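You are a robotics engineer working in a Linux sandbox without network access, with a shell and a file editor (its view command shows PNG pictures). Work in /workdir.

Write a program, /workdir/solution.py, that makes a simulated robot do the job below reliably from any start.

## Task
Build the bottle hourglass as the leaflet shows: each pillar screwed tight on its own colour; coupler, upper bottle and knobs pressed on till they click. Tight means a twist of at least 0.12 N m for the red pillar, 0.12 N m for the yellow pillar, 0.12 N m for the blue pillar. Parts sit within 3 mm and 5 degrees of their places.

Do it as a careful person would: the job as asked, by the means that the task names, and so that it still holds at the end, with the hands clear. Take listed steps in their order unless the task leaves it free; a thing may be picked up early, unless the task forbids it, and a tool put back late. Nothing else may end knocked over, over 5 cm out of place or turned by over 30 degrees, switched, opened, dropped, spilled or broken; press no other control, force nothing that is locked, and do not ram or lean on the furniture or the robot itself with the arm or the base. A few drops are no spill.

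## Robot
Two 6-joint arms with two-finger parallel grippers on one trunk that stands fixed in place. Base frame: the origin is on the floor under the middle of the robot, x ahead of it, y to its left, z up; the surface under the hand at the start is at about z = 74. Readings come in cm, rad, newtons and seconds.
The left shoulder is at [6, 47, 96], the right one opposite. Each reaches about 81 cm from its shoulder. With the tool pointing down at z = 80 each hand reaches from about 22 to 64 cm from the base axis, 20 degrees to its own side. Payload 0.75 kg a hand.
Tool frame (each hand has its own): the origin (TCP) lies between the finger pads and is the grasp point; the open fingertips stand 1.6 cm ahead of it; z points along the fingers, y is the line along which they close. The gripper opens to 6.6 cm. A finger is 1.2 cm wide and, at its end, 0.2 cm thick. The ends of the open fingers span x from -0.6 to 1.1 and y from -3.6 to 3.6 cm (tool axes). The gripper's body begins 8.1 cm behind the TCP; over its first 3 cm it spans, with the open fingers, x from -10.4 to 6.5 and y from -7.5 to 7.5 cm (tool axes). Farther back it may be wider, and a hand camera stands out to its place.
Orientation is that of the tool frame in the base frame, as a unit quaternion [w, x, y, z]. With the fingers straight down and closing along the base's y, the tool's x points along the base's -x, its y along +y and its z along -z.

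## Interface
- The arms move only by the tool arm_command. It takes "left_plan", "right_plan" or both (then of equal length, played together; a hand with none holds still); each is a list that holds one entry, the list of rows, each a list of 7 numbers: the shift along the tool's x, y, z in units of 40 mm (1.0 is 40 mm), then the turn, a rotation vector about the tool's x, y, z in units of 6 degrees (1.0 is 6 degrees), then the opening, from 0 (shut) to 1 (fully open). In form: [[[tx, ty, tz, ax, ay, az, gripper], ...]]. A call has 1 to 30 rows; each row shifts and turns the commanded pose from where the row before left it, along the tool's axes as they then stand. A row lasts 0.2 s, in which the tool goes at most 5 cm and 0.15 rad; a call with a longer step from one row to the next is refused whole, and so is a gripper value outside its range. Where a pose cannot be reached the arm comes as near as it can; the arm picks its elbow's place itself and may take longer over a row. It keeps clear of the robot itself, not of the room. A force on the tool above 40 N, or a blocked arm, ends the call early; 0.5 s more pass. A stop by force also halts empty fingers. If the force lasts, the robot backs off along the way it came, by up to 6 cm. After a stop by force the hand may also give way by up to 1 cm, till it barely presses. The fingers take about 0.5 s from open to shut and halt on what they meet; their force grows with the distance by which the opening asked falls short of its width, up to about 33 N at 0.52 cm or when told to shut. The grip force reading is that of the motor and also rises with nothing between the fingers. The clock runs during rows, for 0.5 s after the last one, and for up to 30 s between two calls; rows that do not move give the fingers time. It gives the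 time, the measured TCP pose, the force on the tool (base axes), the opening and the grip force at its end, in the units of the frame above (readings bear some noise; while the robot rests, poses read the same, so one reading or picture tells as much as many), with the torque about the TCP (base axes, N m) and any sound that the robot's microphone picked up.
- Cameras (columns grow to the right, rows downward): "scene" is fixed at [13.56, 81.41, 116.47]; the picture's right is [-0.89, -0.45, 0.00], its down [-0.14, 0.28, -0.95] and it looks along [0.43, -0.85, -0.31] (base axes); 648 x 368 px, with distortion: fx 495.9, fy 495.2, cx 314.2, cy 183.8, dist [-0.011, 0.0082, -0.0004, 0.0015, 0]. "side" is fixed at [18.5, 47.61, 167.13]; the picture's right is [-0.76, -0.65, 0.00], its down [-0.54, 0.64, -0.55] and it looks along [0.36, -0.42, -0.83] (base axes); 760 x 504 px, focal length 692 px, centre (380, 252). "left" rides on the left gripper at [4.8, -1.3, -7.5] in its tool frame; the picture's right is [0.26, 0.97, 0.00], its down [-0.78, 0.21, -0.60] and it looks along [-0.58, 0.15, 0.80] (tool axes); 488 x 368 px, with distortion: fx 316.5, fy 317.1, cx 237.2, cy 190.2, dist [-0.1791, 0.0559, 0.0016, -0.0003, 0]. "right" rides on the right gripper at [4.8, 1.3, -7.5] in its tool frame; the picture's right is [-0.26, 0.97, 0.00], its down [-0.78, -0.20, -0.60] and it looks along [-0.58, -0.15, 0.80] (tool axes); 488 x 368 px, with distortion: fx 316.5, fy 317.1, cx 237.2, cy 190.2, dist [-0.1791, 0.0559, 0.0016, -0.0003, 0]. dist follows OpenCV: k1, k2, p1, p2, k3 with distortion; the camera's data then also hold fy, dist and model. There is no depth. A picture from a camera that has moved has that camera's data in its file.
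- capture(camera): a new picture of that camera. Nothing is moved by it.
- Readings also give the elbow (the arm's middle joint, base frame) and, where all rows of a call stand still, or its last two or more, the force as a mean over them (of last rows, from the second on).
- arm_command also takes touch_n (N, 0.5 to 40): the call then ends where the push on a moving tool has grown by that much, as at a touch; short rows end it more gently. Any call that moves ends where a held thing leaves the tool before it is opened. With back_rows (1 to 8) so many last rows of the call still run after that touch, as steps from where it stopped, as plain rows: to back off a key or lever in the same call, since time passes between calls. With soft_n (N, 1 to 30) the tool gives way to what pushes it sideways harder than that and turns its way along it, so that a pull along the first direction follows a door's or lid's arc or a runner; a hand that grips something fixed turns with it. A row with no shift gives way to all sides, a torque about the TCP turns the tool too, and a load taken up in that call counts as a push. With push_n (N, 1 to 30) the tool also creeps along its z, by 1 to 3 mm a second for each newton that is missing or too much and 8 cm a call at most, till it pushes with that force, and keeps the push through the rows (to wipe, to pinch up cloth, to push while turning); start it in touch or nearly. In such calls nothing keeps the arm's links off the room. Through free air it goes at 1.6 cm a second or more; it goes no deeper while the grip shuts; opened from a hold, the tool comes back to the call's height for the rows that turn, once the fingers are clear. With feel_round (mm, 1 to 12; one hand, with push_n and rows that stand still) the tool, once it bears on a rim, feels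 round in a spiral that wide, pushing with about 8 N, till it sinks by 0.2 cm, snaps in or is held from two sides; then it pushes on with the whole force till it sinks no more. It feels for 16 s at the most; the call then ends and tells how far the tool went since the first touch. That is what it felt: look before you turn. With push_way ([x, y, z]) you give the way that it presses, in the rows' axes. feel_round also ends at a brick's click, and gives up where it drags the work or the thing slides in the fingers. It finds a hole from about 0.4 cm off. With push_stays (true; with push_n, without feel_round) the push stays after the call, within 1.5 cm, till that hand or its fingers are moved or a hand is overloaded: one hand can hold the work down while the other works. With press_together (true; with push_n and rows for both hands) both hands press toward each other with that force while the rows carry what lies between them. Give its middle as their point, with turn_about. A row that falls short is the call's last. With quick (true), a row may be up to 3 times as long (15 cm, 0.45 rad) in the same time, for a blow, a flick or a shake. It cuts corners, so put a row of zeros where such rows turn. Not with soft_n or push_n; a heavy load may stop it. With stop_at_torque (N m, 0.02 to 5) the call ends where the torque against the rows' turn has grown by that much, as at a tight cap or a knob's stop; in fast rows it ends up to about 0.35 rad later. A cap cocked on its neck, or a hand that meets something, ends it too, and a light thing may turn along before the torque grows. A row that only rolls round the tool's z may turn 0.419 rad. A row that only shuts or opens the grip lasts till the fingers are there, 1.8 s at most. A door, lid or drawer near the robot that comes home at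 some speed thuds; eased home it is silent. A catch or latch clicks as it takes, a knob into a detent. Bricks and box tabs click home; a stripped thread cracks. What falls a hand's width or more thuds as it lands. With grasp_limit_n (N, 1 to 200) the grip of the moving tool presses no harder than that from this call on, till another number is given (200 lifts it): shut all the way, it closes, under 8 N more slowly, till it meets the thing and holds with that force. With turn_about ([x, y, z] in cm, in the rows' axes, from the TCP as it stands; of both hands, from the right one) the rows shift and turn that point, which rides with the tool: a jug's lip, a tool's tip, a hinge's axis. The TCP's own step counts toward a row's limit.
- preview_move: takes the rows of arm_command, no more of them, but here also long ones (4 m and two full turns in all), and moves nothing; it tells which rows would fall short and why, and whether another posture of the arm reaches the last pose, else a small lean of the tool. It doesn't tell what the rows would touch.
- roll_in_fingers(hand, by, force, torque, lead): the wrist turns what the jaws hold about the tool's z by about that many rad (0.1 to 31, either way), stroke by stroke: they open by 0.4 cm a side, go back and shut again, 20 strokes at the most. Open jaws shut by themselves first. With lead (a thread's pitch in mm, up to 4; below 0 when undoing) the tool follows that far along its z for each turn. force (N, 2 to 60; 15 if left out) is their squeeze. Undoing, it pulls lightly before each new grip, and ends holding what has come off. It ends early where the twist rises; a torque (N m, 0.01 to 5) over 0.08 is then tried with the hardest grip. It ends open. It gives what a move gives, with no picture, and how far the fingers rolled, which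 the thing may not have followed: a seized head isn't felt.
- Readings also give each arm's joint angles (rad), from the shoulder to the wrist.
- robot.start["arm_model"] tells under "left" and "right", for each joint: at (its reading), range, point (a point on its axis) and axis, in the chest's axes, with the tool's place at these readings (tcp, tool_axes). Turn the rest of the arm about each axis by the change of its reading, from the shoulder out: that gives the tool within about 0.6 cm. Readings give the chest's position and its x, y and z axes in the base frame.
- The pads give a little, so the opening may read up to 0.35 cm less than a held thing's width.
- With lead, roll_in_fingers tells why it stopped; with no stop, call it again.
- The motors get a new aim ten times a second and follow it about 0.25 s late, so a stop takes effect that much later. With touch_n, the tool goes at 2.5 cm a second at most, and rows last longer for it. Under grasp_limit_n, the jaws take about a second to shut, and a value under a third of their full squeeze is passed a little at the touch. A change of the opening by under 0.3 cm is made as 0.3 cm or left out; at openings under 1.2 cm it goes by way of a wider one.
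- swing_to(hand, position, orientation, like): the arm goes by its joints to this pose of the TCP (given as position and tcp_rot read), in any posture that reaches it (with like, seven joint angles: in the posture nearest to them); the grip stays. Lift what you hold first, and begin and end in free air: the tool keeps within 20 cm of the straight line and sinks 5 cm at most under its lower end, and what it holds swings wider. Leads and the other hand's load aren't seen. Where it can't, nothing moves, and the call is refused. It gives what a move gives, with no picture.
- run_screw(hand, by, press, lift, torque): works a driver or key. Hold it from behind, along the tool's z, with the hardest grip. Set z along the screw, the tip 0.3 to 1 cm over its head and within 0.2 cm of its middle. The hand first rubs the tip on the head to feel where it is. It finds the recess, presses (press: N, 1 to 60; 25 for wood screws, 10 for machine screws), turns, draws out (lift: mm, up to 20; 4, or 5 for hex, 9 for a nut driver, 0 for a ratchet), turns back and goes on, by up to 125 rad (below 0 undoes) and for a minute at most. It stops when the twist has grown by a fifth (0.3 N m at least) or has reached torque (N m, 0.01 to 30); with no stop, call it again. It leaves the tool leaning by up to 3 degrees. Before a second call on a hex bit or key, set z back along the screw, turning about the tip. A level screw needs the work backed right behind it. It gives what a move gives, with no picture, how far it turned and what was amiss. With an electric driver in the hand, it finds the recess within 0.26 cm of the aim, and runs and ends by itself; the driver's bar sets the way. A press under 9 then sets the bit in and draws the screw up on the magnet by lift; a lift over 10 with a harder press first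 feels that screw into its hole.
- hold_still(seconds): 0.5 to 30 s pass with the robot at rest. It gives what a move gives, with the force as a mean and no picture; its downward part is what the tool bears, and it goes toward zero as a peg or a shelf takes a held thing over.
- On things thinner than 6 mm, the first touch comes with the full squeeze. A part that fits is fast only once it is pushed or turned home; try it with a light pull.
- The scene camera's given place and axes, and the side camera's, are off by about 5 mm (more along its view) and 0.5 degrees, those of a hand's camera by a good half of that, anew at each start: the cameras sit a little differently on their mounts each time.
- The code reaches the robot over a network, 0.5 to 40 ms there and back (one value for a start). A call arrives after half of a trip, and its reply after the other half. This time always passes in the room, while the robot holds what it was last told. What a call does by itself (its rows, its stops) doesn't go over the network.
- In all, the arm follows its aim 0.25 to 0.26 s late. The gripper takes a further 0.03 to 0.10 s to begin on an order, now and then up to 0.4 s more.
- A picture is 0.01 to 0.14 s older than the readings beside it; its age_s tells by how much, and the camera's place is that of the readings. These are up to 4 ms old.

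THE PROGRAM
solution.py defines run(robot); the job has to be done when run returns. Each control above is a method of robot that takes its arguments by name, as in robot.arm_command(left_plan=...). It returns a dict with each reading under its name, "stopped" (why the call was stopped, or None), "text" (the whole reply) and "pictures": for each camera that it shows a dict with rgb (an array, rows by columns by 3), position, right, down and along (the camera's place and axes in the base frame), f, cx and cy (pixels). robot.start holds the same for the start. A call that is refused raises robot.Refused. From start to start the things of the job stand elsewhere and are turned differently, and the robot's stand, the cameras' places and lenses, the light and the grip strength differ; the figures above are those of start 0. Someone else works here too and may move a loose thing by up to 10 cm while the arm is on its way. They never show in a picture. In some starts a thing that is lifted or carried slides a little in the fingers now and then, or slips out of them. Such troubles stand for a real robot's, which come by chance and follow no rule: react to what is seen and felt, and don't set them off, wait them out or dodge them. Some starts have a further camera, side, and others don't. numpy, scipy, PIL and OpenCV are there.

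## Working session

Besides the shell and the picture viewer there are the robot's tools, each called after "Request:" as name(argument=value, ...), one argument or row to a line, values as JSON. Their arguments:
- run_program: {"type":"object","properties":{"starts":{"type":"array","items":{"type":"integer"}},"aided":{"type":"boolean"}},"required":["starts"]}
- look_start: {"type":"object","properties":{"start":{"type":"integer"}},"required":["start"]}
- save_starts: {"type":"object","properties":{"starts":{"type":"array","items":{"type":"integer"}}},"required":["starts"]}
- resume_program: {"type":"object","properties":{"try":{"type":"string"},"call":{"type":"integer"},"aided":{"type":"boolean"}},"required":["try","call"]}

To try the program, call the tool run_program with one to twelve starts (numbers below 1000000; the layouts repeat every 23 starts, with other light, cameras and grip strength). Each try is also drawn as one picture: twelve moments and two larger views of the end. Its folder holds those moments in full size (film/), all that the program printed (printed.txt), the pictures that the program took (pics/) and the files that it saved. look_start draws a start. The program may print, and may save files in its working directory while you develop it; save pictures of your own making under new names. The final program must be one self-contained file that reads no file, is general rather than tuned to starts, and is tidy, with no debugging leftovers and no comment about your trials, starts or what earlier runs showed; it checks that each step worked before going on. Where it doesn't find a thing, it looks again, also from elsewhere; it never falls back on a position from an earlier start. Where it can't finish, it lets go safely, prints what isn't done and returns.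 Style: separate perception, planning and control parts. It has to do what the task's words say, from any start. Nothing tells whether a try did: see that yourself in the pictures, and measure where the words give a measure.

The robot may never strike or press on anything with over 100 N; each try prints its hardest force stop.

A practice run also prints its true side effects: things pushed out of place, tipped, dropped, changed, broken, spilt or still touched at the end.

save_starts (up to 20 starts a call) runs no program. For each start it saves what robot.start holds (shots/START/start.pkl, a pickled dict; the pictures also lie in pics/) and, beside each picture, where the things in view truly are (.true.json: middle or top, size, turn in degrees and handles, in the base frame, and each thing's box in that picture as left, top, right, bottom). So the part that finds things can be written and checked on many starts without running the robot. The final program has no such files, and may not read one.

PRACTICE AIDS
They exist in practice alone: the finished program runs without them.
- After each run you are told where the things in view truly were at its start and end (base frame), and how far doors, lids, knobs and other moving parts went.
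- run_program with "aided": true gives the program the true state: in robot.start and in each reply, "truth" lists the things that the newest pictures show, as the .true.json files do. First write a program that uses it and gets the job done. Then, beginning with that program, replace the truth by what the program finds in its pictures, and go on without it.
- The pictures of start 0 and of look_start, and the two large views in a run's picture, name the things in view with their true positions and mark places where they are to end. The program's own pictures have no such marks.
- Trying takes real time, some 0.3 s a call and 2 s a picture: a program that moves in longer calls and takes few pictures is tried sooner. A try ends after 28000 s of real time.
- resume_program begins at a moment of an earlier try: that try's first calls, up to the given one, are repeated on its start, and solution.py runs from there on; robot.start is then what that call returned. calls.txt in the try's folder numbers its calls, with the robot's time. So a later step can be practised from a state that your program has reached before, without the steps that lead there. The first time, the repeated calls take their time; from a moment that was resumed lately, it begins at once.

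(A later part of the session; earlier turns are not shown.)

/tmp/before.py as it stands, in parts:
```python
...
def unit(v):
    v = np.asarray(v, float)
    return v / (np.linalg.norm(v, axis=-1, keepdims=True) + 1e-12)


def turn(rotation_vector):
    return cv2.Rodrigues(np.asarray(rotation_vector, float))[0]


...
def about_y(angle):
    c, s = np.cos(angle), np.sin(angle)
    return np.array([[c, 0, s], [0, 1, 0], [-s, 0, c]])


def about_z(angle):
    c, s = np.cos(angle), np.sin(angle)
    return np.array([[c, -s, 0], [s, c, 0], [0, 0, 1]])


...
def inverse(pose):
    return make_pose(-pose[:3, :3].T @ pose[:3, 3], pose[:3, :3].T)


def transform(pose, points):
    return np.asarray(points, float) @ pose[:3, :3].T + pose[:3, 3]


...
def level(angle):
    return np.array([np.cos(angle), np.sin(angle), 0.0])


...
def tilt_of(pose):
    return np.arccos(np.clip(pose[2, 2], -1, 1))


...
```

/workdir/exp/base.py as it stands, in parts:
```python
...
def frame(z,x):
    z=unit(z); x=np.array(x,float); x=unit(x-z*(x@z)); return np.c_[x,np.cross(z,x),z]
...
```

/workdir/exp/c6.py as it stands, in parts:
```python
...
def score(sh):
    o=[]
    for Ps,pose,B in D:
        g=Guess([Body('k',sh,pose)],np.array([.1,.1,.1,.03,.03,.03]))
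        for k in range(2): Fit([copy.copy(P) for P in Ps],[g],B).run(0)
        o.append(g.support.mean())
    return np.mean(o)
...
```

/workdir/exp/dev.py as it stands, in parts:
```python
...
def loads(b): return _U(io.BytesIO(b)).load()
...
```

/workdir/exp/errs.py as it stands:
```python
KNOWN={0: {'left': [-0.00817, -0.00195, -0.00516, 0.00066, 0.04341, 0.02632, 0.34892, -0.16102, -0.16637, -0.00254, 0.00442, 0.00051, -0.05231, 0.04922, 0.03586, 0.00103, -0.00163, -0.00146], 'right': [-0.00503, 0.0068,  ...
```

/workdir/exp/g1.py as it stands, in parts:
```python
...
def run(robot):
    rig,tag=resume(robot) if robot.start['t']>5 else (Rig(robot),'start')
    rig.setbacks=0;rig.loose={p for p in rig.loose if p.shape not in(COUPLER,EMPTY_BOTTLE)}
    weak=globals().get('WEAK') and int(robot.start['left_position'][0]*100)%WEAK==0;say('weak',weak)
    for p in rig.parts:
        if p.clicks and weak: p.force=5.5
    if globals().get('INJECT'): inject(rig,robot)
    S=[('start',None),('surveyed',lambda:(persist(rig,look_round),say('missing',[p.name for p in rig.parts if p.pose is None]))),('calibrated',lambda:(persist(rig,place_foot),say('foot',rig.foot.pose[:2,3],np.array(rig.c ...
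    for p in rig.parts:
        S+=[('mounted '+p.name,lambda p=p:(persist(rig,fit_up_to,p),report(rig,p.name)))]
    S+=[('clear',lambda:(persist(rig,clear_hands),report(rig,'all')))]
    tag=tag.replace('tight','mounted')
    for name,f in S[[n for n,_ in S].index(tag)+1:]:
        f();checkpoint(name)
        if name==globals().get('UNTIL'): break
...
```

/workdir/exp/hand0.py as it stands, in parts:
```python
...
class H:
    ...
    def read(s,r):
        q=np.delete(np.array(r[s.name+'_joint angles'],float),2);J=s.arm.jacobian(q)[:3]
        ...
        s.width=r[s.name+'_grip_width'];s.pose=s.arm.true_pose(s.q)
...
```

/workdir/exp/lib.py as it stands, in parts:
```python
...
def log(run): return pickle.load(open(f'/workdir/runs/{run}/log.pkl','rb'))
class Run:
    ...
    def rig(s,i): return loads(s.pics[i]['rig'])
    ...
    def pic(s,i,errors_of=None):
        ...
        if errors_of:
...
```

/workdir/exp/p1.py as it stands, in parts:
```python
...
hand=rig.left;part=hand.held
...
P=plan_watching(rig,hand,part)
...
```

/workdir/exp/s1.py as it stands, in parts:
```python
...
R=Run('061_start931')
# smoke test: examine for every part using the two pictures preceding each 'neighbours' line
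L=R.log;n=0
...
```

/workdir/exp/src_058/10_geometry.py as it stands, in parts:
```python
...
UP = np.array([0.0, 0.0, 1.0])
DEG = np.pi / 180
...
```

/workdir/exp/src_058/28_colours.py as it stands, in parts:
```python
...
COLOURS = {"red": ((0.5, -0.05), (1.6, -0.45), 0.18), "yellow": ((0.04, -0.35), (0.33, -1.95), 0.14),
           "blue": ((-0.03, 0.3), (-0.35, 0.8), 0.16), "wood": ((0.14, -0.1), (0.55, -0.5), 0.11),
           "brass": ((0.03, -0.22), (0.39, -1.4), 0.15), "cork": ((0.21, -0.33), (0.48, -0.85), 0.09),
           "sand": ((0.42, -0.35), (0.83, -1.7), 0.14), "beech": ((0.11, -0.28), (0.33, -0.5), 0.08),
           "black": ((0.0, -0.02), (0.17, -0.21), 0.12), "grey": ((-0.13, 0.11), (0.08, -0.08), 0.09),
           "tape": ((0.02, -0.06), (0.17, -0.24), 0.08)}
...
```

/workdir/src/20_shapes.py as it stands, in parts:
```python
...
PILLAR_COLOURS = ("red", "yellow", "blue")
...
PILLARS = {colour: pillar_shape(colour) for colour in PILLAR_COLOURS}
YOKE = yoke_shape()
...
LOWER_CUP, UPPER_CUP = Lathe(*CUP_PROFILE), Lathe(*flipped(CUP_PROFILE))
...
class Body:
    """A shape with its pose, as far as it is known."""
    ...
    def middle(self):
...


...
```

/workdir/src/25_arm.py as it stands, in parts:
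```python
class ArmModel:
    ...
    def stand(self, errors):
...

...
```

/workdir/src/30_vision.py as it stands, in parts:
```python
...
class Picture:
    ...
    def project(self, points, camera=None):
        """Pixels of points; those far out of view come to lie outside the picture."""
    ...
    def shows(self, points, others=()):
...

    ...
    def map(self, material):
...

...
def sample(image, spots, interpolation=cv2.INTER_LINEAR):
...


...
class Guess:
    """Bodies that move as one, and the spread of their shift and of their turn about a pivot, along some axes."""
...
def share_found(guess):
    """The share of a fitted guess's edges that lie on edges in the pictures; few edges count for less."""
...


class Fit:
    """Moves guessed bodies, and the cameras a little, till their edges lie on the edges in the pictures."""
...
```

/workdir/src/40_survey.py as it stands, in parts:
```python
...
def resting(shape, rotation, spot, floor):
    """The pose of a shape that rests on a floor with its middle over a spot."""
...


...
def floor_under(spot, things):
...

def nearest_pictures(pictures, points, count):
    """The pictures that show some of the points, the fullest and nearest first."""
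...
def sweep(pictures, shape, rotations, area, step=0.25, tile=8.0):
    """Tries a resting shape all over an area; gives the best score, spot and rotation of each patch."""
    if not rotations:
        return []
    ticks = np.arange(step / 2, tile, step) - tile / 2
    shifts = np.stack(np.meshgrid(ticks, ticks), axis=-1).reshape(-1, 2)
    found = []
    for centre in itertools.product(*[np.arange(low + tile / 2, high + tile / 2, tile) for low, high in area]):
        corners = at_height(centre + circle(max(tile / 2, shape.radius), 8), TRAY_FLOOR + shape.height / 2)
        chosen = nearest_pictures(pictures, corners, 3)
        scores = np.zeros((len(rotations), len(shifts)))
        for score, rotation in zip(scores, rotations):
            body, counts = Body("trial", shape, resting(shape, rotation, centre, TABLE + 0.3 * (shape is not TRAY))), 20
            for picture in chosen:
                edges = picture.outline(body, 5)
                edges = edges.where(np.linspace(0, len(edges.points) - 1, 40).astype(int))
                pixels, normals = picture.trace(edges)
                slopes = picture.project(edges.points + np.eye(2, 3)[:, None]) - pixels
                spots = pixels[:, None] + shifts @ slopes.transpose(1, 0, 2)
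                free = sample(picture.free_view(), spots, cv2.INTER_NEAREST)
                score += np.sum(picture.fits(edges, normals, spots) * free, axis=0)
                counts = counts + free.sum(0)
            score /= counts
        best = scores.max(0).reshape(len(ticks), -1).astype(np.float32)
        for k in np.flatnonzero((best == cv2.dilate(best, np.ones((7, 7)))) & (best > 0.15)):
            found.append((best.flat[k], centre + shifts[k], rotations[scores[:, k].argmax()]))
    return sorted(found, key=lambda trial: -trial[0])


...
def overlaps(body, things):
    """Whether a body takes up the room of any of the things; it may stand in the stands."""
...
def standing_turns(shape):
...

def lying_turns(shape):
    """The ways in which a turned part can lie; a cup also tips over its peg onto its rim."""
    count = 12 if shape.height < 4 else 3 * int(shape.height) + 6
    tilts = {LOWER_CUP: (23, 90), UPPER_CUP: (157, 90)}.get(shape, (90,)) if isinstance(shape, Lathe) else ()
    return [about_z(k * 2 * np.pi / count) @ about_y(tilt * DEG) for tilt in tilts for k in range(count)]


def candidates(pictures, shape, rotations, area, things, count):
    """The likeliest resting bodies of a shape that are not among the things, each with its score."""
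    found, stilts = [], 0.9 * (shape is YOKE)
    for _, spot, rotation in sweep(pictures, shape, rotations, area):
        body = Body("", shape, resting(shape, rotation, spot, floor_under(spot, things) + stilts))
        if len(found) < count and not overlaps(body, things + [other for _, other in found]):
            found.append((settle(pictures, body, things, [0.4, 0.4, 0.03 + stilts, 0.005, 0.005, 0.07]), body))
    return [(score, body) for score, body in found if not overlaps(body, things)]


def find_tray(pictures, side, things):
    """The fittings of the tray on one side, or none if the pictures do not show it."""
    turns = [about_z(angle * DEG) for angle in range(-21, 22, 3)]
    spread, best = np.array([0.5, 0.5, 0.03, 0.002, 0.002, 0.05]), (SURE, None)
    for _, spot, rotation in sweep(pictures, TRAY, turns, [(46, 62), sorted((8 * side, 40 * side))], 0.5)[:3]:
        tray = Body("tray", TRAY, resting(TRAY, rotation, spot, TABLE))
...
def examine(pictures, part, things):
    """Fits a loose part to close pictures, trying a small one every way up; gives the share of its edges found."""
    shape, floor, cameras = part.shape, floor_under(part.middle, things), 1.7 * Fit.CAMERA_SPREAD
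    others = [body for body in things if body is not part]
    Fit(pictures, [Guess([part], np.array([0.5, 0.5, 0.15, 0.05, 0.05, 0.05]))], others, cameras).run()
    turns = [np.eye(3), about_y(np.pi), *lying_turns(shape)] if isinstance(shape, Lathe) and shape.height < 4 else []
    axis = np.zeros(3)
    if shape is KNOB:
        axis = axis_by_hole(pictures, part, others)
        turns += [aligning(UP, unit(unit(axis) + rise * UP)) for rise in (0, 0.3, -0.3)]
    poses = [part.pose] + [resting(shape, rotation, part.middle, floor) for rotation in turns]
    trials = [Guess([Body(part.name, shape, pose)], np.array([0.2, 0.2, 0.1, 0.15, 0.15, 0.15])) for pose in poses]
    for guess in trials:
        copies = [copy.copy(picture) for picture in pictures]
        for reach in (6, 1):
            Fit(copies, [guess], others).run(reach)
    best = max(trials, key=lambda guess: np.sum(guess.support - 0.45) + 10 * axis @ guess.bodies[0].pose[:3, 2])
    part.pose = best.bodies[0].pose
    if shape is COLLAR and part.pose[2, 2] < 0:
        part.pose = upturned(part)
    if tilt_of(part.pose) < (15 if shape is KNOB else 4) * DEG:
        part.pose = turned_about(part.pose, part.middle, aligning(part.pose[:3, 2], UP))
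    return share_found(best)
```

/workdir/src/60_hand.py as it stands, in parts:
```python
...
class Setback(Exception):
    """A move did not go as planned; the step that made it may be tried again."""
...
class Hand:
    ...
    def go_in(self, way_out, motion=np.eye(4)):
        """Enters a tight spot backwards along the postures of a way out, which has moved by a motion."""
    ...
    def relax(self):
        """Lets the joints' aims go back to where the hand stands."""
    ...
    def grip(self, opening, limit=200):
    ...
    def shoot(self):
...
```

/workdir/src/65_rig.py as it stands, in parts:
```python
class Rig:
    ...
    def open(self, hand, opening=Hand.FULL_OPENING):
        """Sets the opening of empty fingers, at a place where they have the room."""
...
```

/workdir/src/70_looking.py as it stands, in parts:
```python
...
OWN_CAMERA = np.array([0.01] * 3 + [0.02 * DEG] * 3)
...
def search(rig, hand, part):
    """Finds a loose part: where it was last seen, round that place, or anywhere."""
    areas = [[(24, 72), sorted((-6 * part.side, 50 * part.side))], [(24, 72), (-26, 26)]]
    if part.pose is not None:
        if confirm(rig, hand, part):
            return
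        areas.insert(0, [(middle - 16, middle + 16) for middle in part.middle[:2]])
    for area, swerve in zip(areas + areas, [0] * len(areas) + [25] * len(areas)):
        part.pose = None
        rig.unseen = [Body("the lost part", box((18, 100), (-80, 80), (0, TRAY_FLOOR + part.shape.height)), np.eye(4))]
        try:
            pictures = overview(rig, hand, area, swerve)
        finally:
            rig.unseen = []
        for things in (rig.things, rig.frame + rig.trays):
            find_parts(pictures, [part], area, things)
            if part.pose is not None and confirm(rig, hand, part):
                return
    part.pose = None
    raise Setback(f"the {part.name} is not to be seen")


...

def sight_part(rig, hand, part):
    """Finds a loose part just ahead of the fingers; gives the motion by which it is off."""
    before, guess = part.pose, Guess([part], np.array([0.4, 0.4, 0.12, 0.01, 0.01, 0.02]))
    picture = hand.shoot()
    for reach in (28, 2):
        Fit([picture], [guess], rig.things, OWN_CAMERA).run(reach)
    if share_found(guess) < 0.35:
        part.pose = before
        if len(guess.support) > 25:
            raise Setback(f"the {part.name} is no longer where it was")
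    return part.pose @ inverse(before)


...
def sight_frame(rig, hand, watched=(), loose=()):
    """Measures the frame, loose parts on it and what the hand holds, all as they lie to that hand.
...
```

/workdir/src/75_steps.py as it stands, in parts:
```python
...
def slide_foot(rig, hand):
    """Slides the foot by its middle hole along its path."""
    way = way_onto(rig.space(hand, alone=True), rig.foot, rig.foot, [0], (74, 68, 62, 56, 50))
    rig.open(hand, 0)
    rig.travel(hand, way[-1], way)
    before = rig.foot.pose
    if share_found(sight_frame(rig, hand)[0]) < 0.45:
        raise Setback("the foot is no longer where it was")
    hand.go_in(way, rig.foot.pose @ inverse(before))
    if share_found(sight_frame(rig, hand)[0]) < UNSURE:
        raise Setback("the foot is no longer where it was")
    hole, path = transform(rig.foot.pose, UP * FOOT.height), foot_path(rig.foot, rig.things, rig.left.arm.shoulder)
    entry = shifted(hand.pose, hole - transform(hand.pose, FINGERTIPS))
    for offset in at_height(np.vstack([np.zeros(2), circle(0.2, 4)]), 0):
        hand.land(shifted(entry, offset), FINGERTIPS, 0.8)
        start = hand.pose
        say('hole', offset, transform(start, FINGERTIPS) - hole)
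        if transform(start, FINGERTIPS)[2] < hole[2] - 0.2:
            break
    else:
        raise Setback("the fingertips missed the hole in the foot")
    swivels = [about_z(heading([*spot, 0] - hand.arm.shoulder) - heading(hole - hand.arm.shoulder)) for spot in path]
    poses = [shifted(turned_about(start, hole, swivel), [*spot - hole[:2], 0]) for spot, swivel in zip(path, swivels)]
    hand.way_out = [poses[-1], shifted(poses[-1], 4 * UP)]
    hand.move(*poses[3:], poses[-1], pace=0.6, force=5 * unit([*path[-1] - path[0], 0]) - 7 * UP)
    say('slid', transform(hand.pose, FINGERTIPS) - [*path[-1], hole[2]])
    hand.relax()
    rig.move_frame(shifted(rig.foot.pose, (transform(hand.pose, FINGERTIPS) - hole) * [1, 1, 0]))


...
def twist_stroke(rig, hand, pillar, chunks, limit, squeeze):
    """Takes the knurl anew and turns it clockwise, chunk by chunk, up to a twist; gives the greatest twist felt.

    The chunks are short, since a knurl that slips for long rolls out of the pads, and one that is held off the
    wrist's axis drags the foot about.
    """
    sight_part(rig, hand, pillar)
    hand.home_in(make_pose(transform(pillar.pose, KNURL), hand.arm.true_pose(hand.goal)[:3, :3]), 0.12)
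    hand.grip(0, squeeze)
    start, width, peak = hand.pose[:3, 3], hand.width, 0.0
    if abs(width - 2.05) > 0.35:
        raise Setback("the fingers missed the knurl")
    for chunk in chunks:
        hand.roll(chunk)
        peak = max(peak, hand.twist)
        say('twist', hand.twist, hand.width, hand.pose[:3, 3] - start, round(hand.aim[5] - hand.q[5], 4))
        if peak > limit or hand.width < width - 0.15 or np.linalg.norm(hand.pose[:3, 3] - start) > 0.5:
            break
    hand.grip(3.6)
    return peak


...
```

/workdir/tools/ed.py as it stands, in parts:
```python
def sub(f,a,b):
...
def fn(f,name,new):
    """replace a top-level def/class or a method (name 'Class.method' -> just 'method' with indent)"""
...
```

```bash
cd /workdir && python - <<'E'
exec(open('/workdir/tools/ed.py').read())
fn('40','settle','''def wears_its_colour(pictures, body):
    """Whether the bands of a pillar have its colour; the pillars differ in nothing else."""
    bands = transform(body.pose, np.outer([5, 6, 16.6, 17.3, 18], UP))
    likeness = [value for colour, shape in PILLARS.items() if shape is body.shape for picture in pictures
                for value in sample(picture.map(colour), picture.project(bands)[None])[0, picture.shows(bands)]]
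    return not likeness or np.mean(likeness) > 60


def settle(pictures, body, things, spread, reach=6):
    """Fits a body to the pictures that show it best, and gives the share of its edges found."""
    chosen = nearest_pictures(pictures, transform(body.pose, body.shape.points[::3]), 4)
    guess = Guess([body], np.array(spread))
    Fit([copy.copy(picture) for picture in chosen], [guess], things).run(reach)
    return share_found(guess) * wears_its_colour(chosen, body)
''')
fn('40','lying_turns','''def lying_turns(shape):
    """The ways in which a part can lie. A cup also tips over its peg, and a large part may lie askew on something."""
    if shape is YOKE:
        return [turn(0.18 * level(k * np.pi / 3)) @ rotation for k in range(6) for rotation in standing_turns(shape)]
    count = 12 if shape.height < 4 else 3 * int(shape.height) + 6
    tilts = {LOWER_CUP: (23, 90), UPPER_CUP: (157, 90), **dict.fromkeys(PILLARS.values(), (90, 83, 97))}
    return [about_z(k * 2 * np.pi / count) @ about_y(tilt * DEG)
            for tilt in tilts.get(shape, [90]) for k in range(count)]
''')
fn('40','candidates','''def candidates(pictures, shape, rotations, area, things, count):
    """The likeliest resting bodies of a shape that are not among the things, each with its score.

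    A large part that is not upright may lie on top of them.
    """
    perched = shape in (YOKE, *PILLARS.values()) and rotations[0][2, 2] < 0.99
    found, stilts, in_the_way = [], 0.9 * (shape is YOKE), [] if perched else things
    for _, spot, rotation in sweep(pictures, shape, rotations, area):
        body = Body("", shape, resting(shape, rotation, spot, floor_under(spot, things) + stilts))
        if len(found) < count and not overlaps(body, in_the_way + [other for _, other in found]):
            for reach in (16, 6) * perched:
                settle(pictures, body, things, [0.6, 0.6, 1.0, 0.08, 0.08, 0.08], reach)
            found.append((settle(pictures, body, things, [0.4, 0.4, 0.03 + stilts, 0.005, 0.005, 0.07]), body))
    return [(score, body) for score, body in found if not overlaps(body, in_the_way)]
''')
sub('40',"    return share_found(best)\n","    return share_found(best) * wears_its_colour(pictures, part)\n")
sub('40','''    if not rotations:
        return []
''','')
E
cat > exp/s6.py <<'E'
exec(open('/workdir/exp/lib.py').read())
say=lambda *a:print(*a)
C=[('064_start1385',56,59,0,[51.4,30.1,75.9]),('064_start1394',77,80,1,[56.8,28.6,75.6]),('064_start1384',77,80,1,[66.4,23.5,77.5]),('064_start1382',183,186,8,[52.4,12.2,76.2]),('064_start1380',122,133,2,[55.8,51.9,75])]
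run,a,b,k,c=C[int(sys.argv[1])]
R=Run(run);Q=[R.pic(i) for i in range(a,b+1)];rig=Q[-1].rig;part=rig.parts[k]
last=R.rig(a-1).parts[k].middle if k!=2 else np.array([55,50])
area=[(m-16,m+16) for m in last[:2]];t=time.time()
for rots in (standing_turns(part.shape),lying_turns(part.shape)):
    print(run,[(round(float(s),2),b.middle.round(1).tolist(),round(tilt_of(b.pose)/DEG)) for s,b in candidates(Q,part.shape,rots,area,rig.things,3)],c,round(time.time()-t))
print('  2nd',[(round(float(s),2),b.middle.round(1).tolist()) for s,b in candidates(Q,part.shape,standing_turns(part.shape),area,rig.frame+rig.trays,3)])
E
nproc; for i in 0 1 2 3 4; do python exp/s6.py $i > /tmp/s6_$i.txt 2>&1 & done; wait; cat /tmp/s6_*.txt
```

```text
2
Traceback (most recent call last):
  File "/workdir/exp/s6.py", line 9, in <module>
    print(run,[(round(float(s),2),b.middle.round(1).tolist(),round(tilt_of(b.pose)/DEG)) for s,b in candidates(Q,part.shape,rots,area,rig.things,3)],c,round(time.time()-t))
                                                                                                    ~~~~~~~~~~^^^^^^^^^^^^^^^^^^^^^^^^^^^^^^^^^^^^^
  File "/workdir/src/40_survey.py", line 114, in candidates
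    for reach in (16, 6) * perched:
                 ~~~~~~~~^~~~~~~~~
TypeError: can't multiply sequence by non-int of type 'numpy.bool'
Traceback (most recent call last):
  File "/workdir/exp/s6.py", line 9, in <module>
    print(run,[(round(float(s),2),b.middle.round(1).tolist(),round(tilt_of(b.pose)/DEG)) for s,b in candidates(Q,part.shape,rots,area,rig.things,3)],c,round(time.time()-t))
                                                                                                    ~~~~~~~~~~^^^^^^^^^^^^^^^^^^^^^^^^^^^^^^^^^^^^^
  File "/workdir/src/40_survey.py", line 114, in candidates
    for reach in (16, 6) * perched:
                 ~~~~~~~~^~~~~~~~~
TypeError: can't multiply sequence by non-int of type 'numpy.bool'
Traceback (most recent call last):
  File "/workdir/exp/s6.py", line 9, in <module>
    print(run,[(round(float(s),2),b.middle.round(1).tolist(),round(tilt_of(b.pose)/DEG)) for s,b in candidates(Q,part.shape,rots,area,rig.things,3)],c,round(time.time()-t))
                                                                                                    ~~~~~~~~~~^^^^^^^^^^^^^^^^^^^^^^^^^^^^^^^^^^^^^
  File "/workdir/src/40_survey.py", line 114, in candidates
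    for reach in (16, 6) * perched:
                 ~~~~~~~~^~~~~~~~~
TypeError: can't multiply sequence by non-int of type 'numpy.bool'
Traceback (most recent call last):
  File "/workdir/exp/s6.py", line 9, in <module>
    print(run,[(round(float(s),2),b.middle.round(1).tolist(),round(tilt_of(b.pose)/DEG)) for s,b in candidates(Q,part.shape,rots,area,rig.things,3)],c,round(time.time()-t))
                                                                                                    ~~~~~~~~~~^^^^^^^^^^^^^^^^^^^^^^^^^^^^^^^^^^^^^
  File "/workdir/src/40_survey.py", line 114, in candidates
    for reach in (16, 6) * perched:
                 ~~~~~~~~^~~~~~~~~
TypeError: can't multiply sequence by non-int of type 'numpy.bool'
064_start1380 [] [55.8, 51.9, 75] 1
Traceback (most recent call last):
  File "/workdir/exp/s6.py", line 9, in <module>
    print(run,[(round(float(s),2),b.middle.round(1).tolist(),round(tilt_of(b.pose)/DEG)) for s,b in candidates(Q,part.shape,rots,area,rig.things,3)],c,round(time.time()-t))
                                                                                                    ~~~~~~~~~~^^^^^^^^^^^^^^^^^^^^^^^^^^^^^^^^^^^^^
  File "/workdir/src/40_survey.py", line 114, in candidates
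    for reach in (16, 6) * perched:
                 ~~~~~~~~^~~~~~~~~
TypeError: can't multiply sequence by non-int of type 'numpy.bool'
```

```bash
cd /workdir && python - <<'E'
exec(open('/workdir/tools/ed.py').read())
sub('40',"for reach in (16, 6) * perched:","for reach in (16, 6) if perched else ():")
E
python - <<'E'
import ast,glob
for f in sorted(glob.glob('/workdir/src/*.py')):
    s=open(f).read()
    for n in ast.walk(ast.parse(s)):
        if isinstance(n,ast.BinOp) and isinstance(n.op,ast.Mult) and isinstance(n.left,(ast.List,ast.Tuple,ast.ListComp)): print(f[13:],n.lineno,ast.unparse(n)[:130])
E
for p in "0 1" "2 3" "4"; do for i in $p; do OMP_NUM_THREADS=1 python exp/s6.py $i > /tmp/s6_$i.txt 2>&1 & done; wait; done; cat /tmp/s6_*.txt
```

```text
20_shapes.py 211 [(-0.78, 0.78)] * 3
25_arm.py 11 [0.15] * 3
25_arm.py 11 [0.3 * DEG] * 3
25_arm.py 11 [0.3] * 3
25_arm.py 11 [0.3 * DEG] * 3
30_vision.py 262 [0.12] * 3
30_vision.py 262 [0.2 * DEG] * 3
35_calibration.py 55 [3.0] * 3
35_calibration.py 55 [4 * DEG] * 3
35_calibration.py 56 [0.04] * 3
35_calibration.py 56 [0.08 * DEG] * 3
40_survey.py 152 [(0, None)] * len(alike)
55_parts.py 154 [np.eye(3)] * (part.shape not in PILLARS.values())
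55_parts.py 155 [tilt_of(part.pose)] * int(part.shape is KNOB and tilt_of(part.pose) > 1)
60_hand.py 284 [self.aim] * (3 if limit > 100 else 5)
65_rig.py 29 [Body('cage', CAGE, self.foot.pose)] * (len(self.frame) > 2)
70_looking.py 12 [0.01] * 3
70_looking.py 12 [0.02 * DEG] * 3
70_looking.py 228 [(-30, -18)] * (part.shape is KNOB and part is hand.held)
70_looking.py 127 [0] * len(areas)
70_looking.py 127 [25] * len(areas)
70_looking.py 183 [1.5 * Fit.CAMERA_SPREAD] * len(watched)
70_looking.py 188 [0.1 if watched else 0.003] * 3
75_steps.py 204 [part.base] * (part.base is not rig.foot)
75_steps.py 376 [(0.4, 0.2, 0.1)] * 8
75_steps.py 378 [(0.08, 0.07)] * 5
064_start1385 [(0.0, [75.1, 9.9, 85.4], 1), (0.0, [77.7, 13.9, 85.4], 1)] [51.4, 30.1, 75.9] 1
064_start1385 [(0.84, [51.5, 30.2, 76.1], 91), (0.0, [70.7, 25.3, 76.0], 83), (0.0, [78.2, 12.9, 76.3], 89)] [51.4, 30.1, 75.9] 62
  2nd [(0.0, [65.7, 15.7, 85.9]), (0.64, [65.7, 32.0, 85.9]), (0.0, [65.3, 16.1, 85.9])]
064_start1394 [(0.0, [77.7, 18.3, 85.3], 0), (0.0, [77.1, 12.9, 85.4], 0), (0.0, [75.1, 13.9, 85.3], 1)] [56.8, 28.6, 75.6] 1
064_start1394 [(0.69, [56.5, 28.9, 75.9], 89), (0.0, [70.0, 18.3, 76.3], 94), (0.0, [70.6, 25.7, 75.9], 88)] [56.8, 28.6, 75.6] 63
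  2nd [(0.0, [64.6, 31.8, 85.9]), (0.0, [77.7, 18.3, 85.3]), (0.0, [77.1, 12.9, 85.4])]
064_start1384 [(0.0, [78.3, 8.1, 85.4], 0), (0.0, [79.7, 14.3, 85.4], 0), (0.0, [76.2, 9.2, 85.3], 1)] [66.4, 23.5, 77.5] 1
064_start1384 [(0.84, [67.1, 23.0, 77.8], 103), (0.42, [70.3, 18.8, 76.7], 96), (0.38, [68.8, 23.1, 76.5], 98)] [66.4, 23.5, 77.5] 58
  2nd [(0.0, [66.2, 26.6, 85.9]), (0.0, [78.3, 8.1, 85.4]), (0.0, [79.7, 14.3, 85.4])]
064_start1382 [(0.35, [52.3, 12.5, 76.6], 0), (0.34, [68.6, 19.7, 76.3], 0), (0.29, [69.3, 15.4, 75.8], 0)] [52.4, 12.2, 76.2] 2
064_start1382 [(0.88, [52.6, 12.3, 76.5], 20), (0.45, [68.4, 24.0, 77.4], 10), (0.44, [69.9, 16.2, 76.2], 11)] [52.4, 12.2, 76.2] 12
  2nd [(0.35, [52.3, 12.5, 76.6]), (0.34, [68.6, 19.7, 76.3]), (0.29, [69.3, 15.4, 75.8])]
064_start1380 [] [55.8, 51.9, 75] 0
064_start1380 [(0.79, [54.9, 52.9, 75.1], 89), (0.0, [67.9, 39.7, 75.4], 90), (0.23, [65.9, 49.3, 74.7], 92)] [55.8, 51.9, 75] 55
  2nd []
```

```bash
cd /workdir && python - <<'E'
exec(open('/workdir/tools/ed.py').read())
sub('40',"""    tilts = {LOWER_CUP: (23, 90), UPPER_CUP: (157, 90), **dict.fromkeys(PILLARS.values(), (90, 83, 97))}
    return [about_z(k * 2 * np.pi / count) @ about_y(tilt * DEG)
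            for tilt in tilts.get(shape, [90]) for k in range(count)]
""","""    tilts = {LOWER_CUP: (23, 90), UPPER_CUP: (157, 90)}.get(shape, [90])
    return [about_z(k * 2 * np.pi / count) @ about_y(tilt * DEG) for tilt in tilts for k in range(count)]
""")
sub('40',"A cup also tips over its peg, and a large part may lie askew on something.","A cup also tips over its peg, and the yoke tips on its stand.")
E
cat >> exp/s6.py <<'E'
if k==0:
    b=Body('',part.shape,rig.parts[2].pose)
    bands = transform(b.pose, np.outer([5, 6, 16.6, 17.3, 18], UP))
    for p in Q: print([sample(p.map(c), p.project(bands)[None])[0, p.shows(bands)] for c in PILLAR_COLOURS],p.project(bands)[-1])
E
for p in "0 1" "2 4"; do for i in $p; do OMP_NUM_THREADS=1 python exp/s6.py $i > /tmp/s6_$i.txt 2>&1 & done; wait; done; cat /tmp/s6_[0124].txt
```

```text
064_start1385 [(0.0, [75.1, 9.9, 85.4], 1), (0.0, [77.7, 13.9, 85.4], 1)] [51.4, 30.1, 75.9] 1
064_start1385 [(0.84, [51.5, 30.2, 76.1], 91), (0.0, [72.5, 17.0, 75.7], 87), (0.0, [78.2, 12.9, 76.3], 89)] [51.4, 30.1, 75.9] 20
  2nd [(0.0, [65.7, 15.7, 85.9]), (0.64, [65.7, 32.0, 85.9]), (0.0, [65.3, 16.1, 85.9])]
[array([], dtype=uint8), array([], dtype=uint8), array([], dtype=uint8)] [387.81 294.23]
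[array([  0,   0,   0,   0, 131], dtype=uint8), array([0, 0, 0, 0, 0], dtype=uint8), array([138,  66, 153, 161,  13], dtype=uint8)] [198.07 316.7 ]
[array([ 0,  0,  0,  0, 27], dtype=uint8), array([0, 0, 0, 0, 0], dtype=uint8), array([171, 117, 165, 189,  28], dtype=uint8)] [184.02 213.04]
[array([0, 6], dtype=uint8), array([0, 0], dtype=uint8), array([120,  61], dtype=uint8)] [341.73 216.32]
064_start1394 [(0.0, [77.7, 18.3, 85.3], 0), (0.0, [77.1, 12.9, 85.4], 0), (0.0, [75.1, 13.9, 85.3], 1)] [56.8, 28.6, 75.6] 1
064_start1394 [(0.69, [56.5, 28.9, 75.9], 89), (0.0, [70.5, 18.3, 76.0], 89), (0.0, [73.1, 4.0, 76.2], 92)] [56.8, 28.6, 75.6] 20
  2nd [(0.0, [64.6, 31.8, 85.9]), (0.0, [77.7, 18.3, 85.3]), (0.0, [77.1, 12.9, 85.4])]
064_start1384 [(0.0, [78.3, 8.1, 85.4], 0), (0.0, [79.7, 14.3, 85.4], 0), (0.0, [76.2, 9.2, 85.3], 1)] [66.4, 23.5, 77.5] 1
064_start1384 [(0.84, [67.1, 23.0, 77.8], 103), (0.0, [70.6, 20.9, 75.1], 89), (0.0, [73.0, 12.2, 75.2], 92)] [66.4, 23.5, 77.5] 22
  2nd [(0.0, [66.2, 26.6, 85.9]), (0.0, [78.3, 8.1, 85.4]), (0.0, [79.7, 14.3, 85.4])]
064_start1380 [] [55.8, 51.9, 75] 0
064_start1380 [(0.79, [54.9, 52.9, 75.1], 89), (0.0, [61.6, 34.3, 75.3], 91), (0.0, [68.0, 39.7, 75.4], 88)] [55.8, 51.9, 75] 22
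  2nd []
```

```bash
cd /workdir && python - <<'E'
exec(open('/workdir/tools/ed.py').read())
fn('40','wears_its_colour','''def wears_its_colour(pictures, body):
    """Whether the bands of a pillar look more like its own colour than like that of another."""
    if body.shape not in PILLARS.values():
        return True
    likeness = np.zeros(len(PILLARS))
    for picture in pictures:
        front = 0.8 * unit(transform(inverse(body.pose), picture.camera[:3, 3]) * [1, 1, 0])
        bands = transform(body.pose, front + np.outer([5, 6, 16.6, 17.2, 17.8], UP))
        pixels, shown = picture.project(bands)[None], picture.shows(bands)
        likeness += [sample(picture.map(colour), pixels)[0, shown].sum() for colour in PILLARS]
    return likeness.max() > 100 and PILLARS[PILLAR_COLOURS[likeness.argmax()]] is body.shape
''')
E
cat > exp/s7.py <<'E'
exec(open('/workdir/exp/lib.py').read())
def lk(pictures,body):
    likeness=np.zeros(3);n=0
    for picture in pictures:
        front = 0.8 * unit(transform(inverse(body.pose), picture.camera[:3, 3]) * [1, 1, 0])
        bands = transform(body.pose, front + np.outer([5, 6, 16.6, 17.2, 17.8], UP))
        pixels, shown = picture.project(bands)[None], picture.shows(bands);n+=shown.sum()
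        likeness += [sample(picture.map(colour), pixels)[0, shown].sum() for colour in PILLARS]
    return likeness,n
out=[]
for d in sorted(glob.glob('/workdir/runs/06[0134]_*')):
    R=Run(os.path.basename(d));st=[e for e in R.log if e['kind']=='state' and e['tag']=='surveyed']
    if not st: continue
    rig=loads(st[0]['rig']);ps=[p for p in R.pics if p['t']<=st[0]['t'] and p['h']=='left'][-9:]
    Q=[R.pic(p['index'],rig) for p in ps]
    for p in Q: p.arm.cast=rig.left.arm.cast
    for k in range(3):
        b=rig.parts[k]
        l,n=lk(nearest_pictures(Q,transform(b.pose,b.shape.points[::3]),4),b);out.append((k,0,l[k],np.delete(l,k).max(),n,R.start))
    for i,e in enumerate(R.log):
        if e['kind']=='say' and e['text'].startswith('took') and 'pillar' in e['text'].split()[2] and 'DROP' not in ''.join(x['text'] for x in R.log[:i] if x['kind']=='say'):
            k=PILLAR_COLOURS.index(e['text'].split()[1]);j=max(j for j in range(i) if R.log[j]['kind']=='say' and R.log[j]['text'].startswith('neighbours'))
            ps=[x for x in R.log[:j] if x['kind']=='pic'][-2:];P=[R.pic(p['index']) for p in ps];b=R.rig(ps[-1]['index']+1).parts[k]
            l,n=lk(P,b);out.append((k,1,l[k],np.delete(l,k).max(),n,R.start))
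A=np.array(out,float)
for m in (0,1):
  for k in range(3):
    S=A[(A[:,0]==k)&(A[:,1]==m)];print(m,k,len(S),'own',np.percentile(S[:,2],[0,5,50]),'other',np.percentile(S[:,3],[50,100]),'n',S[:,4].min(),'ratio',(S[:,3]/S[:,2]).max())
E
python exp/s7.py
```

```text
0 0 48 own [2027.  2436.  3077.5] other [0. 0.] n 12.0 ratio 0.0
0 1 48 own [ 2.    6.35 72.  ] other [0. 0.] n 18.0 ratio 0.0
0 2 48 own [2373.   2550.15 3357.  ] other [0. 6.] n 14.0 ratio 0.0018181818181818182
1 0 37 own [1751. 1762. 2023.] other [0. 0.] n 10.0 ratio 0.0
1 1 33 own [0. 0. 1.] other [0. 0.] n 10.0 ratio nan
1 2 32 own [1132.   1356.45 1656.  ] other [ 0. 43.] n 10.0 ratio 0.0324773413897281/workdir/exp/s7.py:28: RuntimeWarning: invalid value encountered in divide
  S=A[(A[:,0]==k)&(A[:,1]==m)];print(m,k,len(S),'own',np.percentile(S[:,2],[0,5,50]),'other',np.percentile(S[:,3],[50,100]),'n',S[:,4].min(),'ratio',(S[:,3]/S[:,2]).max())
```

```bash
cd /workdir && python - <<'E'
exec(open('/workdir/tools/ed.py').read())
fn('40','wears_its_colour','''def wears_its_colour(pictures, body):
    """Whether the bands of a pillar look more like its own colour than like that of another."""
    if body.shape not in PILLARS.values():
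        return True
    paints, misfits = np.array([COLOURS[colour][1] for colour in PILLARS]), np.zeros(len(PILLARS))
    for picture in pictures:
        front = 0.8 * unit(transform(inverse(body.pose), picture.camera[:3, 3]) * [1, 1, 0])
        bands = transform(body.pose, front + np.outer([5, 6, 16.6, 17.2, 17.8], UP))
        logs = np.log(sample(picture.rgb, picture.project(bands)[None])[0, picture.shows(bands)] + 8)
        misfits += np.linalg.norm((logs[:, ::2] - logs[:, 1:2])[:, None] - paints, axis=2).sum(0)
    return list(PILLARS.values())[misfits.argmin()] is body.shape
''')
s=open('/workdir/exp/s7.py').read()
s=s.replace("""        likeness += [sample(picture.map(colour), pixels)[0, shown].sum() for colour in PILLARS]""","""        logs = np.log(sample(picture.rgb, pixels)[0, shown] + 8)
        likeness += np.linalg.norm((logs[:, ::2] - logs[:, 1:2])[:, None] - np.array([COLOURS[colour][1] for colour in PILLARS]), axis=2).sum(0)""").replace("return likeness,n","assert wears_its_colour(pictures,body);return likeness/n,n").replace("np.delete(l,k).max()","np.delete(l,k).min()").replace("[0,5,50]","[50,100]").replace("'other',np.percentile(S[:,3],[50,100])","'other',np.percentile(S[:,3],[0,50])")
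open('/workdir/exp/s7.py','w').write(s)
E
python exp/s7.py
```

```text
0 0 48 own [0.13 0.22] other [1.88 2.01] n 12.0 ratio 24.94891818455456
0 1 48 own [0.63 0.88] other [2.27 2.49] n 18.0 ratio 5.458519561581263
0 2 48 own [0.13 0.21] other [2.23 2.42] n 14.0 ratio 36.22428625821337
1 0 37 own [0.12 0.22] other [1.91 2.02] n 10.0 ratio 29.679154758016594
1 1 33 own [0.72 0.91] other [2.44 2.56] n 10.0 ratio 4.189029116706708
1 2 32 own [0.14 0.26] other [2.31 2.43] n 10.0 ratio 45.32488367459293
```

```bash
cd /workdir && python - <<'E'
exec(open('/workdir/tools/ed.py').read())
sub('70',"""    areas = [[(24, 72), sorted((-6 * part.side, 50 * part.side))], [(24, 72), (-26, 26)]]
""","""    areas = [[(24, 72), sorted(part.side * np.array(span))] for span in ((-6, 50), (-26, 26), (36, 66))]
""")
sub('70','''def sight_part(rig, hand, part):''','''def has_left(rig, hand, part):
    """Whether a hand's picture shows the place of a mounted part, and the part is not there."""
    guess = Guess([Body(part.name, part.shape, part.pose)], np.array([0.15, 0.15, 0.3, 0.02, 0.02, 0.02]))
    Fit([hand.shoot()], [guess], [body for body in rig.things if body is not part], OWN_CAMERA).run(12)
    say('has_left', len(guess.support), share_found(guess))
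    return len(guess.support) > 30 and share_found(guess) < 0.3


def sight_part(rig, hand, part):''')
sub('75',"""        raise Setback("the foot is no longer where it was")
    holder.go_in(""","""        raise Setback("the foot is no longer where it was")
    if rig.setbacks and has_left(rig, holder, pillar):
        raise Setback(f"the {rig.frame.pop().name} has left its seat")
    holder.go_in(""")
sub('75',"""    hand.grip(0, squeeze)
""","""    hand.relax()
    hand.grip(0, squeeze)
""")
E
cat > exp/s8.py <<'E'
exec(open('/workdir/exp/lib.py').read())
say=lambda *a:None
res=[]
for run in ['064_start1391','064_start1385','061_start931','061_start920','061_start922','060_start693','060_start700']:
  if not glob.glob('/workdir/runs/'+run): continue
  R=Run(run);L=R.log;o=[]
  for i,e in enumerate(L):
    if e['kind']=='say' and e['text'].startswith('holder'):
        p=[x for x in L[:i] if x['kind']=='pic'][-1];P=R.pic(p['index']);rig=P.rig
        rig.right.shoot=lambda:R.pic(p['index']);sight_frame(rig,rig.right);part=rig.frame[-1]
        guess = Guess([Body(part.name, part.shape, part.pose)], np.array([0.15, 0.15, 0.3, 0.02, 0.02, 0.02]))
        Fit([rig.right.shoot()], [guess], [body for body in rig.things if body is not part], OWN_CAMERA).run(12)
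        o.append((part.name[0],len(guess.support),round(float(share_found(guess)),2)))
  print(run,o)
E
python exp/s8.py; cat src/50_planning.py
```

```text
064_start1391 [('r', 79, 0.81), ('r', 83, 0.75), ('y', 102, 0.88), ('b', 63, 0.79), ('b', 55, 0.22), ('b', 55, 0.19), ('b', 58, 0.15), ('b', 57, 0.21), ('b', 59, 0.18), ('b', 65, 0.23), ('b', 56, 0.2), ('b', 58, 0.19), ('b', 59, 0.19), ('b', 59, 0.2)]
064_start1385 [('r', 0, 0.0), ('r', 0, 0.0), ('r', 0, 0.0), ('r', 0, 0.0), ('r', 0, 0.0), ('r', 0, 0.0), ('r', 0, 0.0), ('r', 0, 0.0), ('r', 0, 0.0), ('r', 0, 0.0), ('r', 0, 0.0)]
061_start931 [('r', 38, 0.72), ('y', 116, 0.81), ('b', 55, 0.69)]
061_start920 [('r', 53, 0.71), ('y', 61, 0.74), ('b', 107, 0.84)]
061_start922 [('r', 92, 0.81), ('y', 120, 0.81), ('b', 94, 0.73)]
060_start693 [('r', 73, 0.61), ('y', 48, 0.73), ('b', 34, 0.67)]
060_start700 [('r', 90, 0.73), ('y', 48, 0.72), ('b', 40, 0.73)]


# ======================================================================================
# Planning
# ======================================================================================

# The least gap between a hand and other things: as a rule, and as a last resort.
ROOMY, GRAZING = 0.08, -0.15
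CHANCE = np.random.default_rng(0)


@dataclass
class Load:
    """What a hand has between its fingers: their opening, and a shape with its pose in the tool frame."""

    opening: float
    shape: object = None
    pose: np.ndarray = None
    lean: float = np.pi

    def upright(self, tool):
        return self.shape is None or tilt_of(tool @ self.pose) <= self.lean


class Space:
    """The room that one arm has among obstacles. The cage between the pillars is no free air, but it may be entered.

    The merits of stances in it are scattered by `whim`, so that a plan that has failed is not made again and again.
    """

    FAR, SAFE, FREE = 3.0, 2.2, 1.5
    FOREARM = np.outer(np.arange(4, 32, 3), UP)
    LEVERS = np.array([40, 40, 30, 10, 15, 8])

    def __init__(self, arm, obstacles, whim=0.0):
        self.arm, self.bodies, self.whim = arm, list(obstacles), whim
        self.obstacles = [(body.shape, inverse(body.pose)) for body in obstacles]
        corners = [transform(body.pose, body.shape.points) for body in obstacles]
        self.low = np.array([c.min(0) for c in corners]) - self.FAR
        self.high = np.array([c.max(0) for c in corners]) + self.FAR

    def solid(self):
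        return Space(self.arm, [body for body in self.bodies if body.shape is not CAGE])

    def gaps(self, postures, load, table=True):
        """The least distance to the obstacles and the table at each posture, up to FAR."""
        cloud, padding = self.arm.gripper.cloud(load.opening)
        if load.shape is not None:
            cloud = np.vstack([cloud, transform(load.pose, load.shape.points)])
        padding = np.r_[padding, np.zeros(len(cloud) - len(padding)), np.full(len(self.FOREARM), 4.5)]
        links = [self.arm.links(q) for q in postures]
        points = np.array([np.vstack([transform(tool, cloud), transform(forearm, self.FOREARM)])
                           for _, forearm, tool in links], np.float32)
        gaps = np.minimum((points[..., 2] - padding).min(1) - TABLE * table, self.FAR)
        lows, highs = points.min(1) - 2, points.max(1) + 2
        for (shape, into), low, high in zip(self.obstacles, self.low, self.high):
            near = np.flatnonzero(np.all((highs > low) & (lows < high), axis=1))
            if len(near):
                within = np.all(np.abs(points[near] - (low + high) / 2) < (high - low) / 2 + padding[:, None], axis=2)
                rows, columns = np.nonzero(within)
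                distances = shape.distance(transform(into, points[near[rows], columns])) - padding[columns]
                np.minimum.at(gaps, near[rows], distances)
        return gaps

    def in_free_air(self, q, load):
        """Whether a hand is well clear of all things, with nothing but its load between its fingers."""
        return self.gaps([q], load)[0] >= self.FREE and self.gaps([q], Load(0.3))[0] >= 1.0

    def way_out(self, q, load, lift=0.0, ways=()):
        """The roomiest way from a tight spot into free air: up by `lift`, then along a line or two.

        It gives the least gap on the way and the postures, from q on.
        """
        pose = self.arm.true_pose(q)
        lifted = shifted(pose, lift * UP)
        rise = self.arm.line(q, [lifted]) if lift else []
        if rise is None:
            return -np.inf, []
        rise = [q] + rise
        start, back = self.solid.gaps(rise, Load(load.opening)).min(), -pose[:3, 2]
        flat = unit(back * [1, 1, 0] + 0.05 * UP)
        choices = [[19 * way] for way in (back, unit(back + UP), flat, *ways)]
        best = -np.inf, -np.inf, []
        for shifts in choices + [[26 * UP], [0.7 * flat + UP, 0.7 * flat + 26 * UP]]:
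            traced = self.arm.trace(rise[-1], [shifted(lifted, shift) for shift in shifts], 1.2)
            line, gaps, count = [], np.zeros(0), 0
            while not count and gaps.min(initial=np.inf) > max(best[0] - 0.1, 0):
                more = [p for p in itertools.islice(traced, 4) if p is not None]
                if not more:
                    break
                line, gaps = line + more, np.r_[gaps, self.solid.gaps(more, load)]
                count = next((k + 1 for k in range(max(len(line) - len(more), 1), len(line))
                              if gaps[k] >= self.FREE and self.in_free_air(line[k], load)), 0)
            if count:
                least = min(start, gaps[:count].min())
                merit = min(least, 1.0) + 0.1 * min(gaps[:count].min(), 1.0) - 0.008 * count
                if merit > best[0]:
                    best = merit, least, rise + line[:count]
        return best[1:]

    def swing_path(self, start, end):
        return list(np.linspace(start, end, int(np.abs(end - start) @ self.LEVERS / 2.5) + 2))

    def detours(self, q):
        """Postures like q, drawn up and back."""
        pose = self.arm.read_pose(q)
        inward = unit((self.arm.shoulder - pose[:3, 3]) * [1, 1, 0])
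        found = [q]
        for up, back in list(itertools.product((0, 5, 12, 22), (0, 7, 17)))[1:]:
            via = np.r_[self.arm.nearest_reading(shifted(pose, up * UP + back * inward), q)[:3], q[3:]]
            via[4] -= (via[1:3] - q[1:3]).sum() * np.cos(q[3])
            if np.any(via != q) and self.arm.allows(via):
                found.append(via)
        return found

    def stopovers(self, start, end, load):
        """Raised postures in free air, scattered between two others."""
        low, high = np.minimum(start, end) - 0.3, np.maximum(start, end) + 0.3
        low[[1, 2, 4]], high[[1, 2, 4]] = (-0.4, 1.0, min(low[4], -0.3)), (0.5, 2.2, max(high[4], 0.8))
        found = [q for q in np.random.default_rng(0).uniform(low, high, (400, 6))
                 if self.arm.allows(q) and load.upright(self.arm.true_pose(q))][:60]
        return [q for q, gap in zip(found, self.gaps(found, load)) if gap >= self.FAR][:30] if found else []

    def route(self, start, end, load):
        """The postures to swing through from start to end, or None."""
        ends = [(self.arm.true_pose(q)[:3, 3], gap) for q, gap in zip((start, end), self.gaps([start, end], load))]
        stops = [end] + self.detours(start) + self.detours(end)[1:]

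        @functools.cache
        def clear(i, j):
            path = self.swing_path(stops[i], stops[j])
            poses = np.array([self.arm.true_pose(q) for q in path])
            needed = np.minimum(self.SAFE, np.min([min(gap, self.FREE) - 0.3 + 0.15 * np.linalg.norm(
                poses[:, :3, 3] - place, axis=1) for place, gap in ends], axis=0))
            return (all(map(load.upright, poses)) and np.all(self.gaps(path[::4], load) >= needed[::4])
                    and np.all(self.gaps(path, load) >= needed))

        for _ in range(2):
            lengths = np.abs(np.array(stops)[:, None] - stops) @ self.LEVERS + 15
            for _ in range(250):
                towards, chain = dijkstra(lengths, indices=0, return_predecessors=True)[1], [1]
                while chain[-1] > 0:
                    chain.append(towards[chain[-1]])
                if chain[-1] < 0:
                    break
                legs = [tuple(sorted(leg)) for leg in zip(chain, chain[1:])]
                blocked = next((leg for leg in legs[:1] + legs[::-1] if not clear(*leg)), None)
                if blocked is None:
                    return [stops[k] for k in chain[1:]]
                lengths[blocked] = lengths[blocked[::-1]] = 0
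            stops += self.stopovers(start, end, load)
        return None


@dataclass
class Grip:
    """A way to hold a part: the tool's pose in the part's frame, the width there and the opening to come with."""

    pose: np.ndarray
    width: float
    opening: float
    drawback: float = 0.0


def grips(spot, pitches, width, opening, depth=0.0, azimuth=0.0, across=0.35, drawback=0.0):
    """Grips on a spot of a part, `depth` ahead of the TCP and `across` along its x; the first pitch is liked best."""
    return [Grip(make_pose(spot, leaning(azimuth, pitch * DEG)) @ make_pose([-across, 0, -depth]),
                 width, opening, drawback + 0.004 * abs(pitch - pitches[0])) for pitch in pitches]


@dataclass
class Stance:
    """A posture at a part, with the ways between it and free air, each starting at that posture."""

    merit: float
    q: np.ndarray
    loaded: list
    empty: list


def best_stance(space, shape, pose, grip, lift, opening, ways=(), least=ROOMY):
    """Finds the best turn round a part's axis at which to take it from a pose or leave it there."""
    held = Load(grip.width, shape if grip.width else None, inverse(grip.pose))
    turns = np.arange(shape.symmetry) * 2 * np.pi / shape.symmetry
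    postures = [q for angle in turns for q in space.arm.postures(pose @ make_pose(rotation=about_z(angle)) @ grip.pose)
                if abs(q[3]) < 2.4]
    if not postures:
        return None
    gaps = np.minimum(space.solid.gaps(postures, Load(opening)), space.solid.gaps(postures, Load(grip.width)))
    strains = [space.arm.strain(q) for q in postures] + space.whim * CHANCE.random(len(postures))
    merits = np.minimum(gaps, 1.0) - strains
    around = Space(space.arm, space.bodies + [Body("part", shape, pose)])
    best = None
    for k in [k for k in np.argsort(-merits) if gaps[k] > least][:6]:
        if best and best.merit > merits[k] - 0.05:
            break
        loaded_gap, loaded = space.way_out(postures[k], held, lift, ways)
        empty_gap, empty = around.way_out(postures[k], Load(opening), 0, ways)
        gap = min(loaded_gap, gaps[k], empty_gap + 0.7)
        merit = min(gap, 1.0) - strains[k]
        if min(loaded_gap, empty_gap + 0.15) > least and (best is None or merit > best.merit):
            best = Stance(merit, postures[k], loaded, empty)
    return best


def view_postures(arm, target, distance, swerve, elevation, roll, dodge=9 * DEG):
    """The postures from which the camera looks at a target, swerved from the shoulder's line to it.

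    The target lies by `dodge` off the middle of the picture, on the side away from the fingers.
    """
    along = about_z(heading(target - arm.shoulder) + swerve * DEG) @ about_y(elevation * DEG)[:, 0]
    down = unit(UP - along * along[2])
    axes = np.c_[np.cross(down, along), down, along] @ about_z((roll - 15 * arm.side) * DEG) @ turn([-dodge, 0, 0])
    postures = arm.postures(make_pose(target - distance * along, axes) @ inverse(arm.true_mount()))
    return [q for q in postures if abs(q[3]) < 2.2 and abs(q[5]) < 2.7]


def nearest_view(space, target, least_distance, swerve, elevation, roll, load):
    """The posture in free air that has such a view from the least distance, or None."""
    postures = [q for distance in least_distance * 1.09 ** np.arange(11)
                for q in view_postures(space.arm, target, distance, swerve, elevation, roll)]
    return next((q for q in postures if space.gaps([q], load)[0] > space.SAFE + 0.2), None)
```

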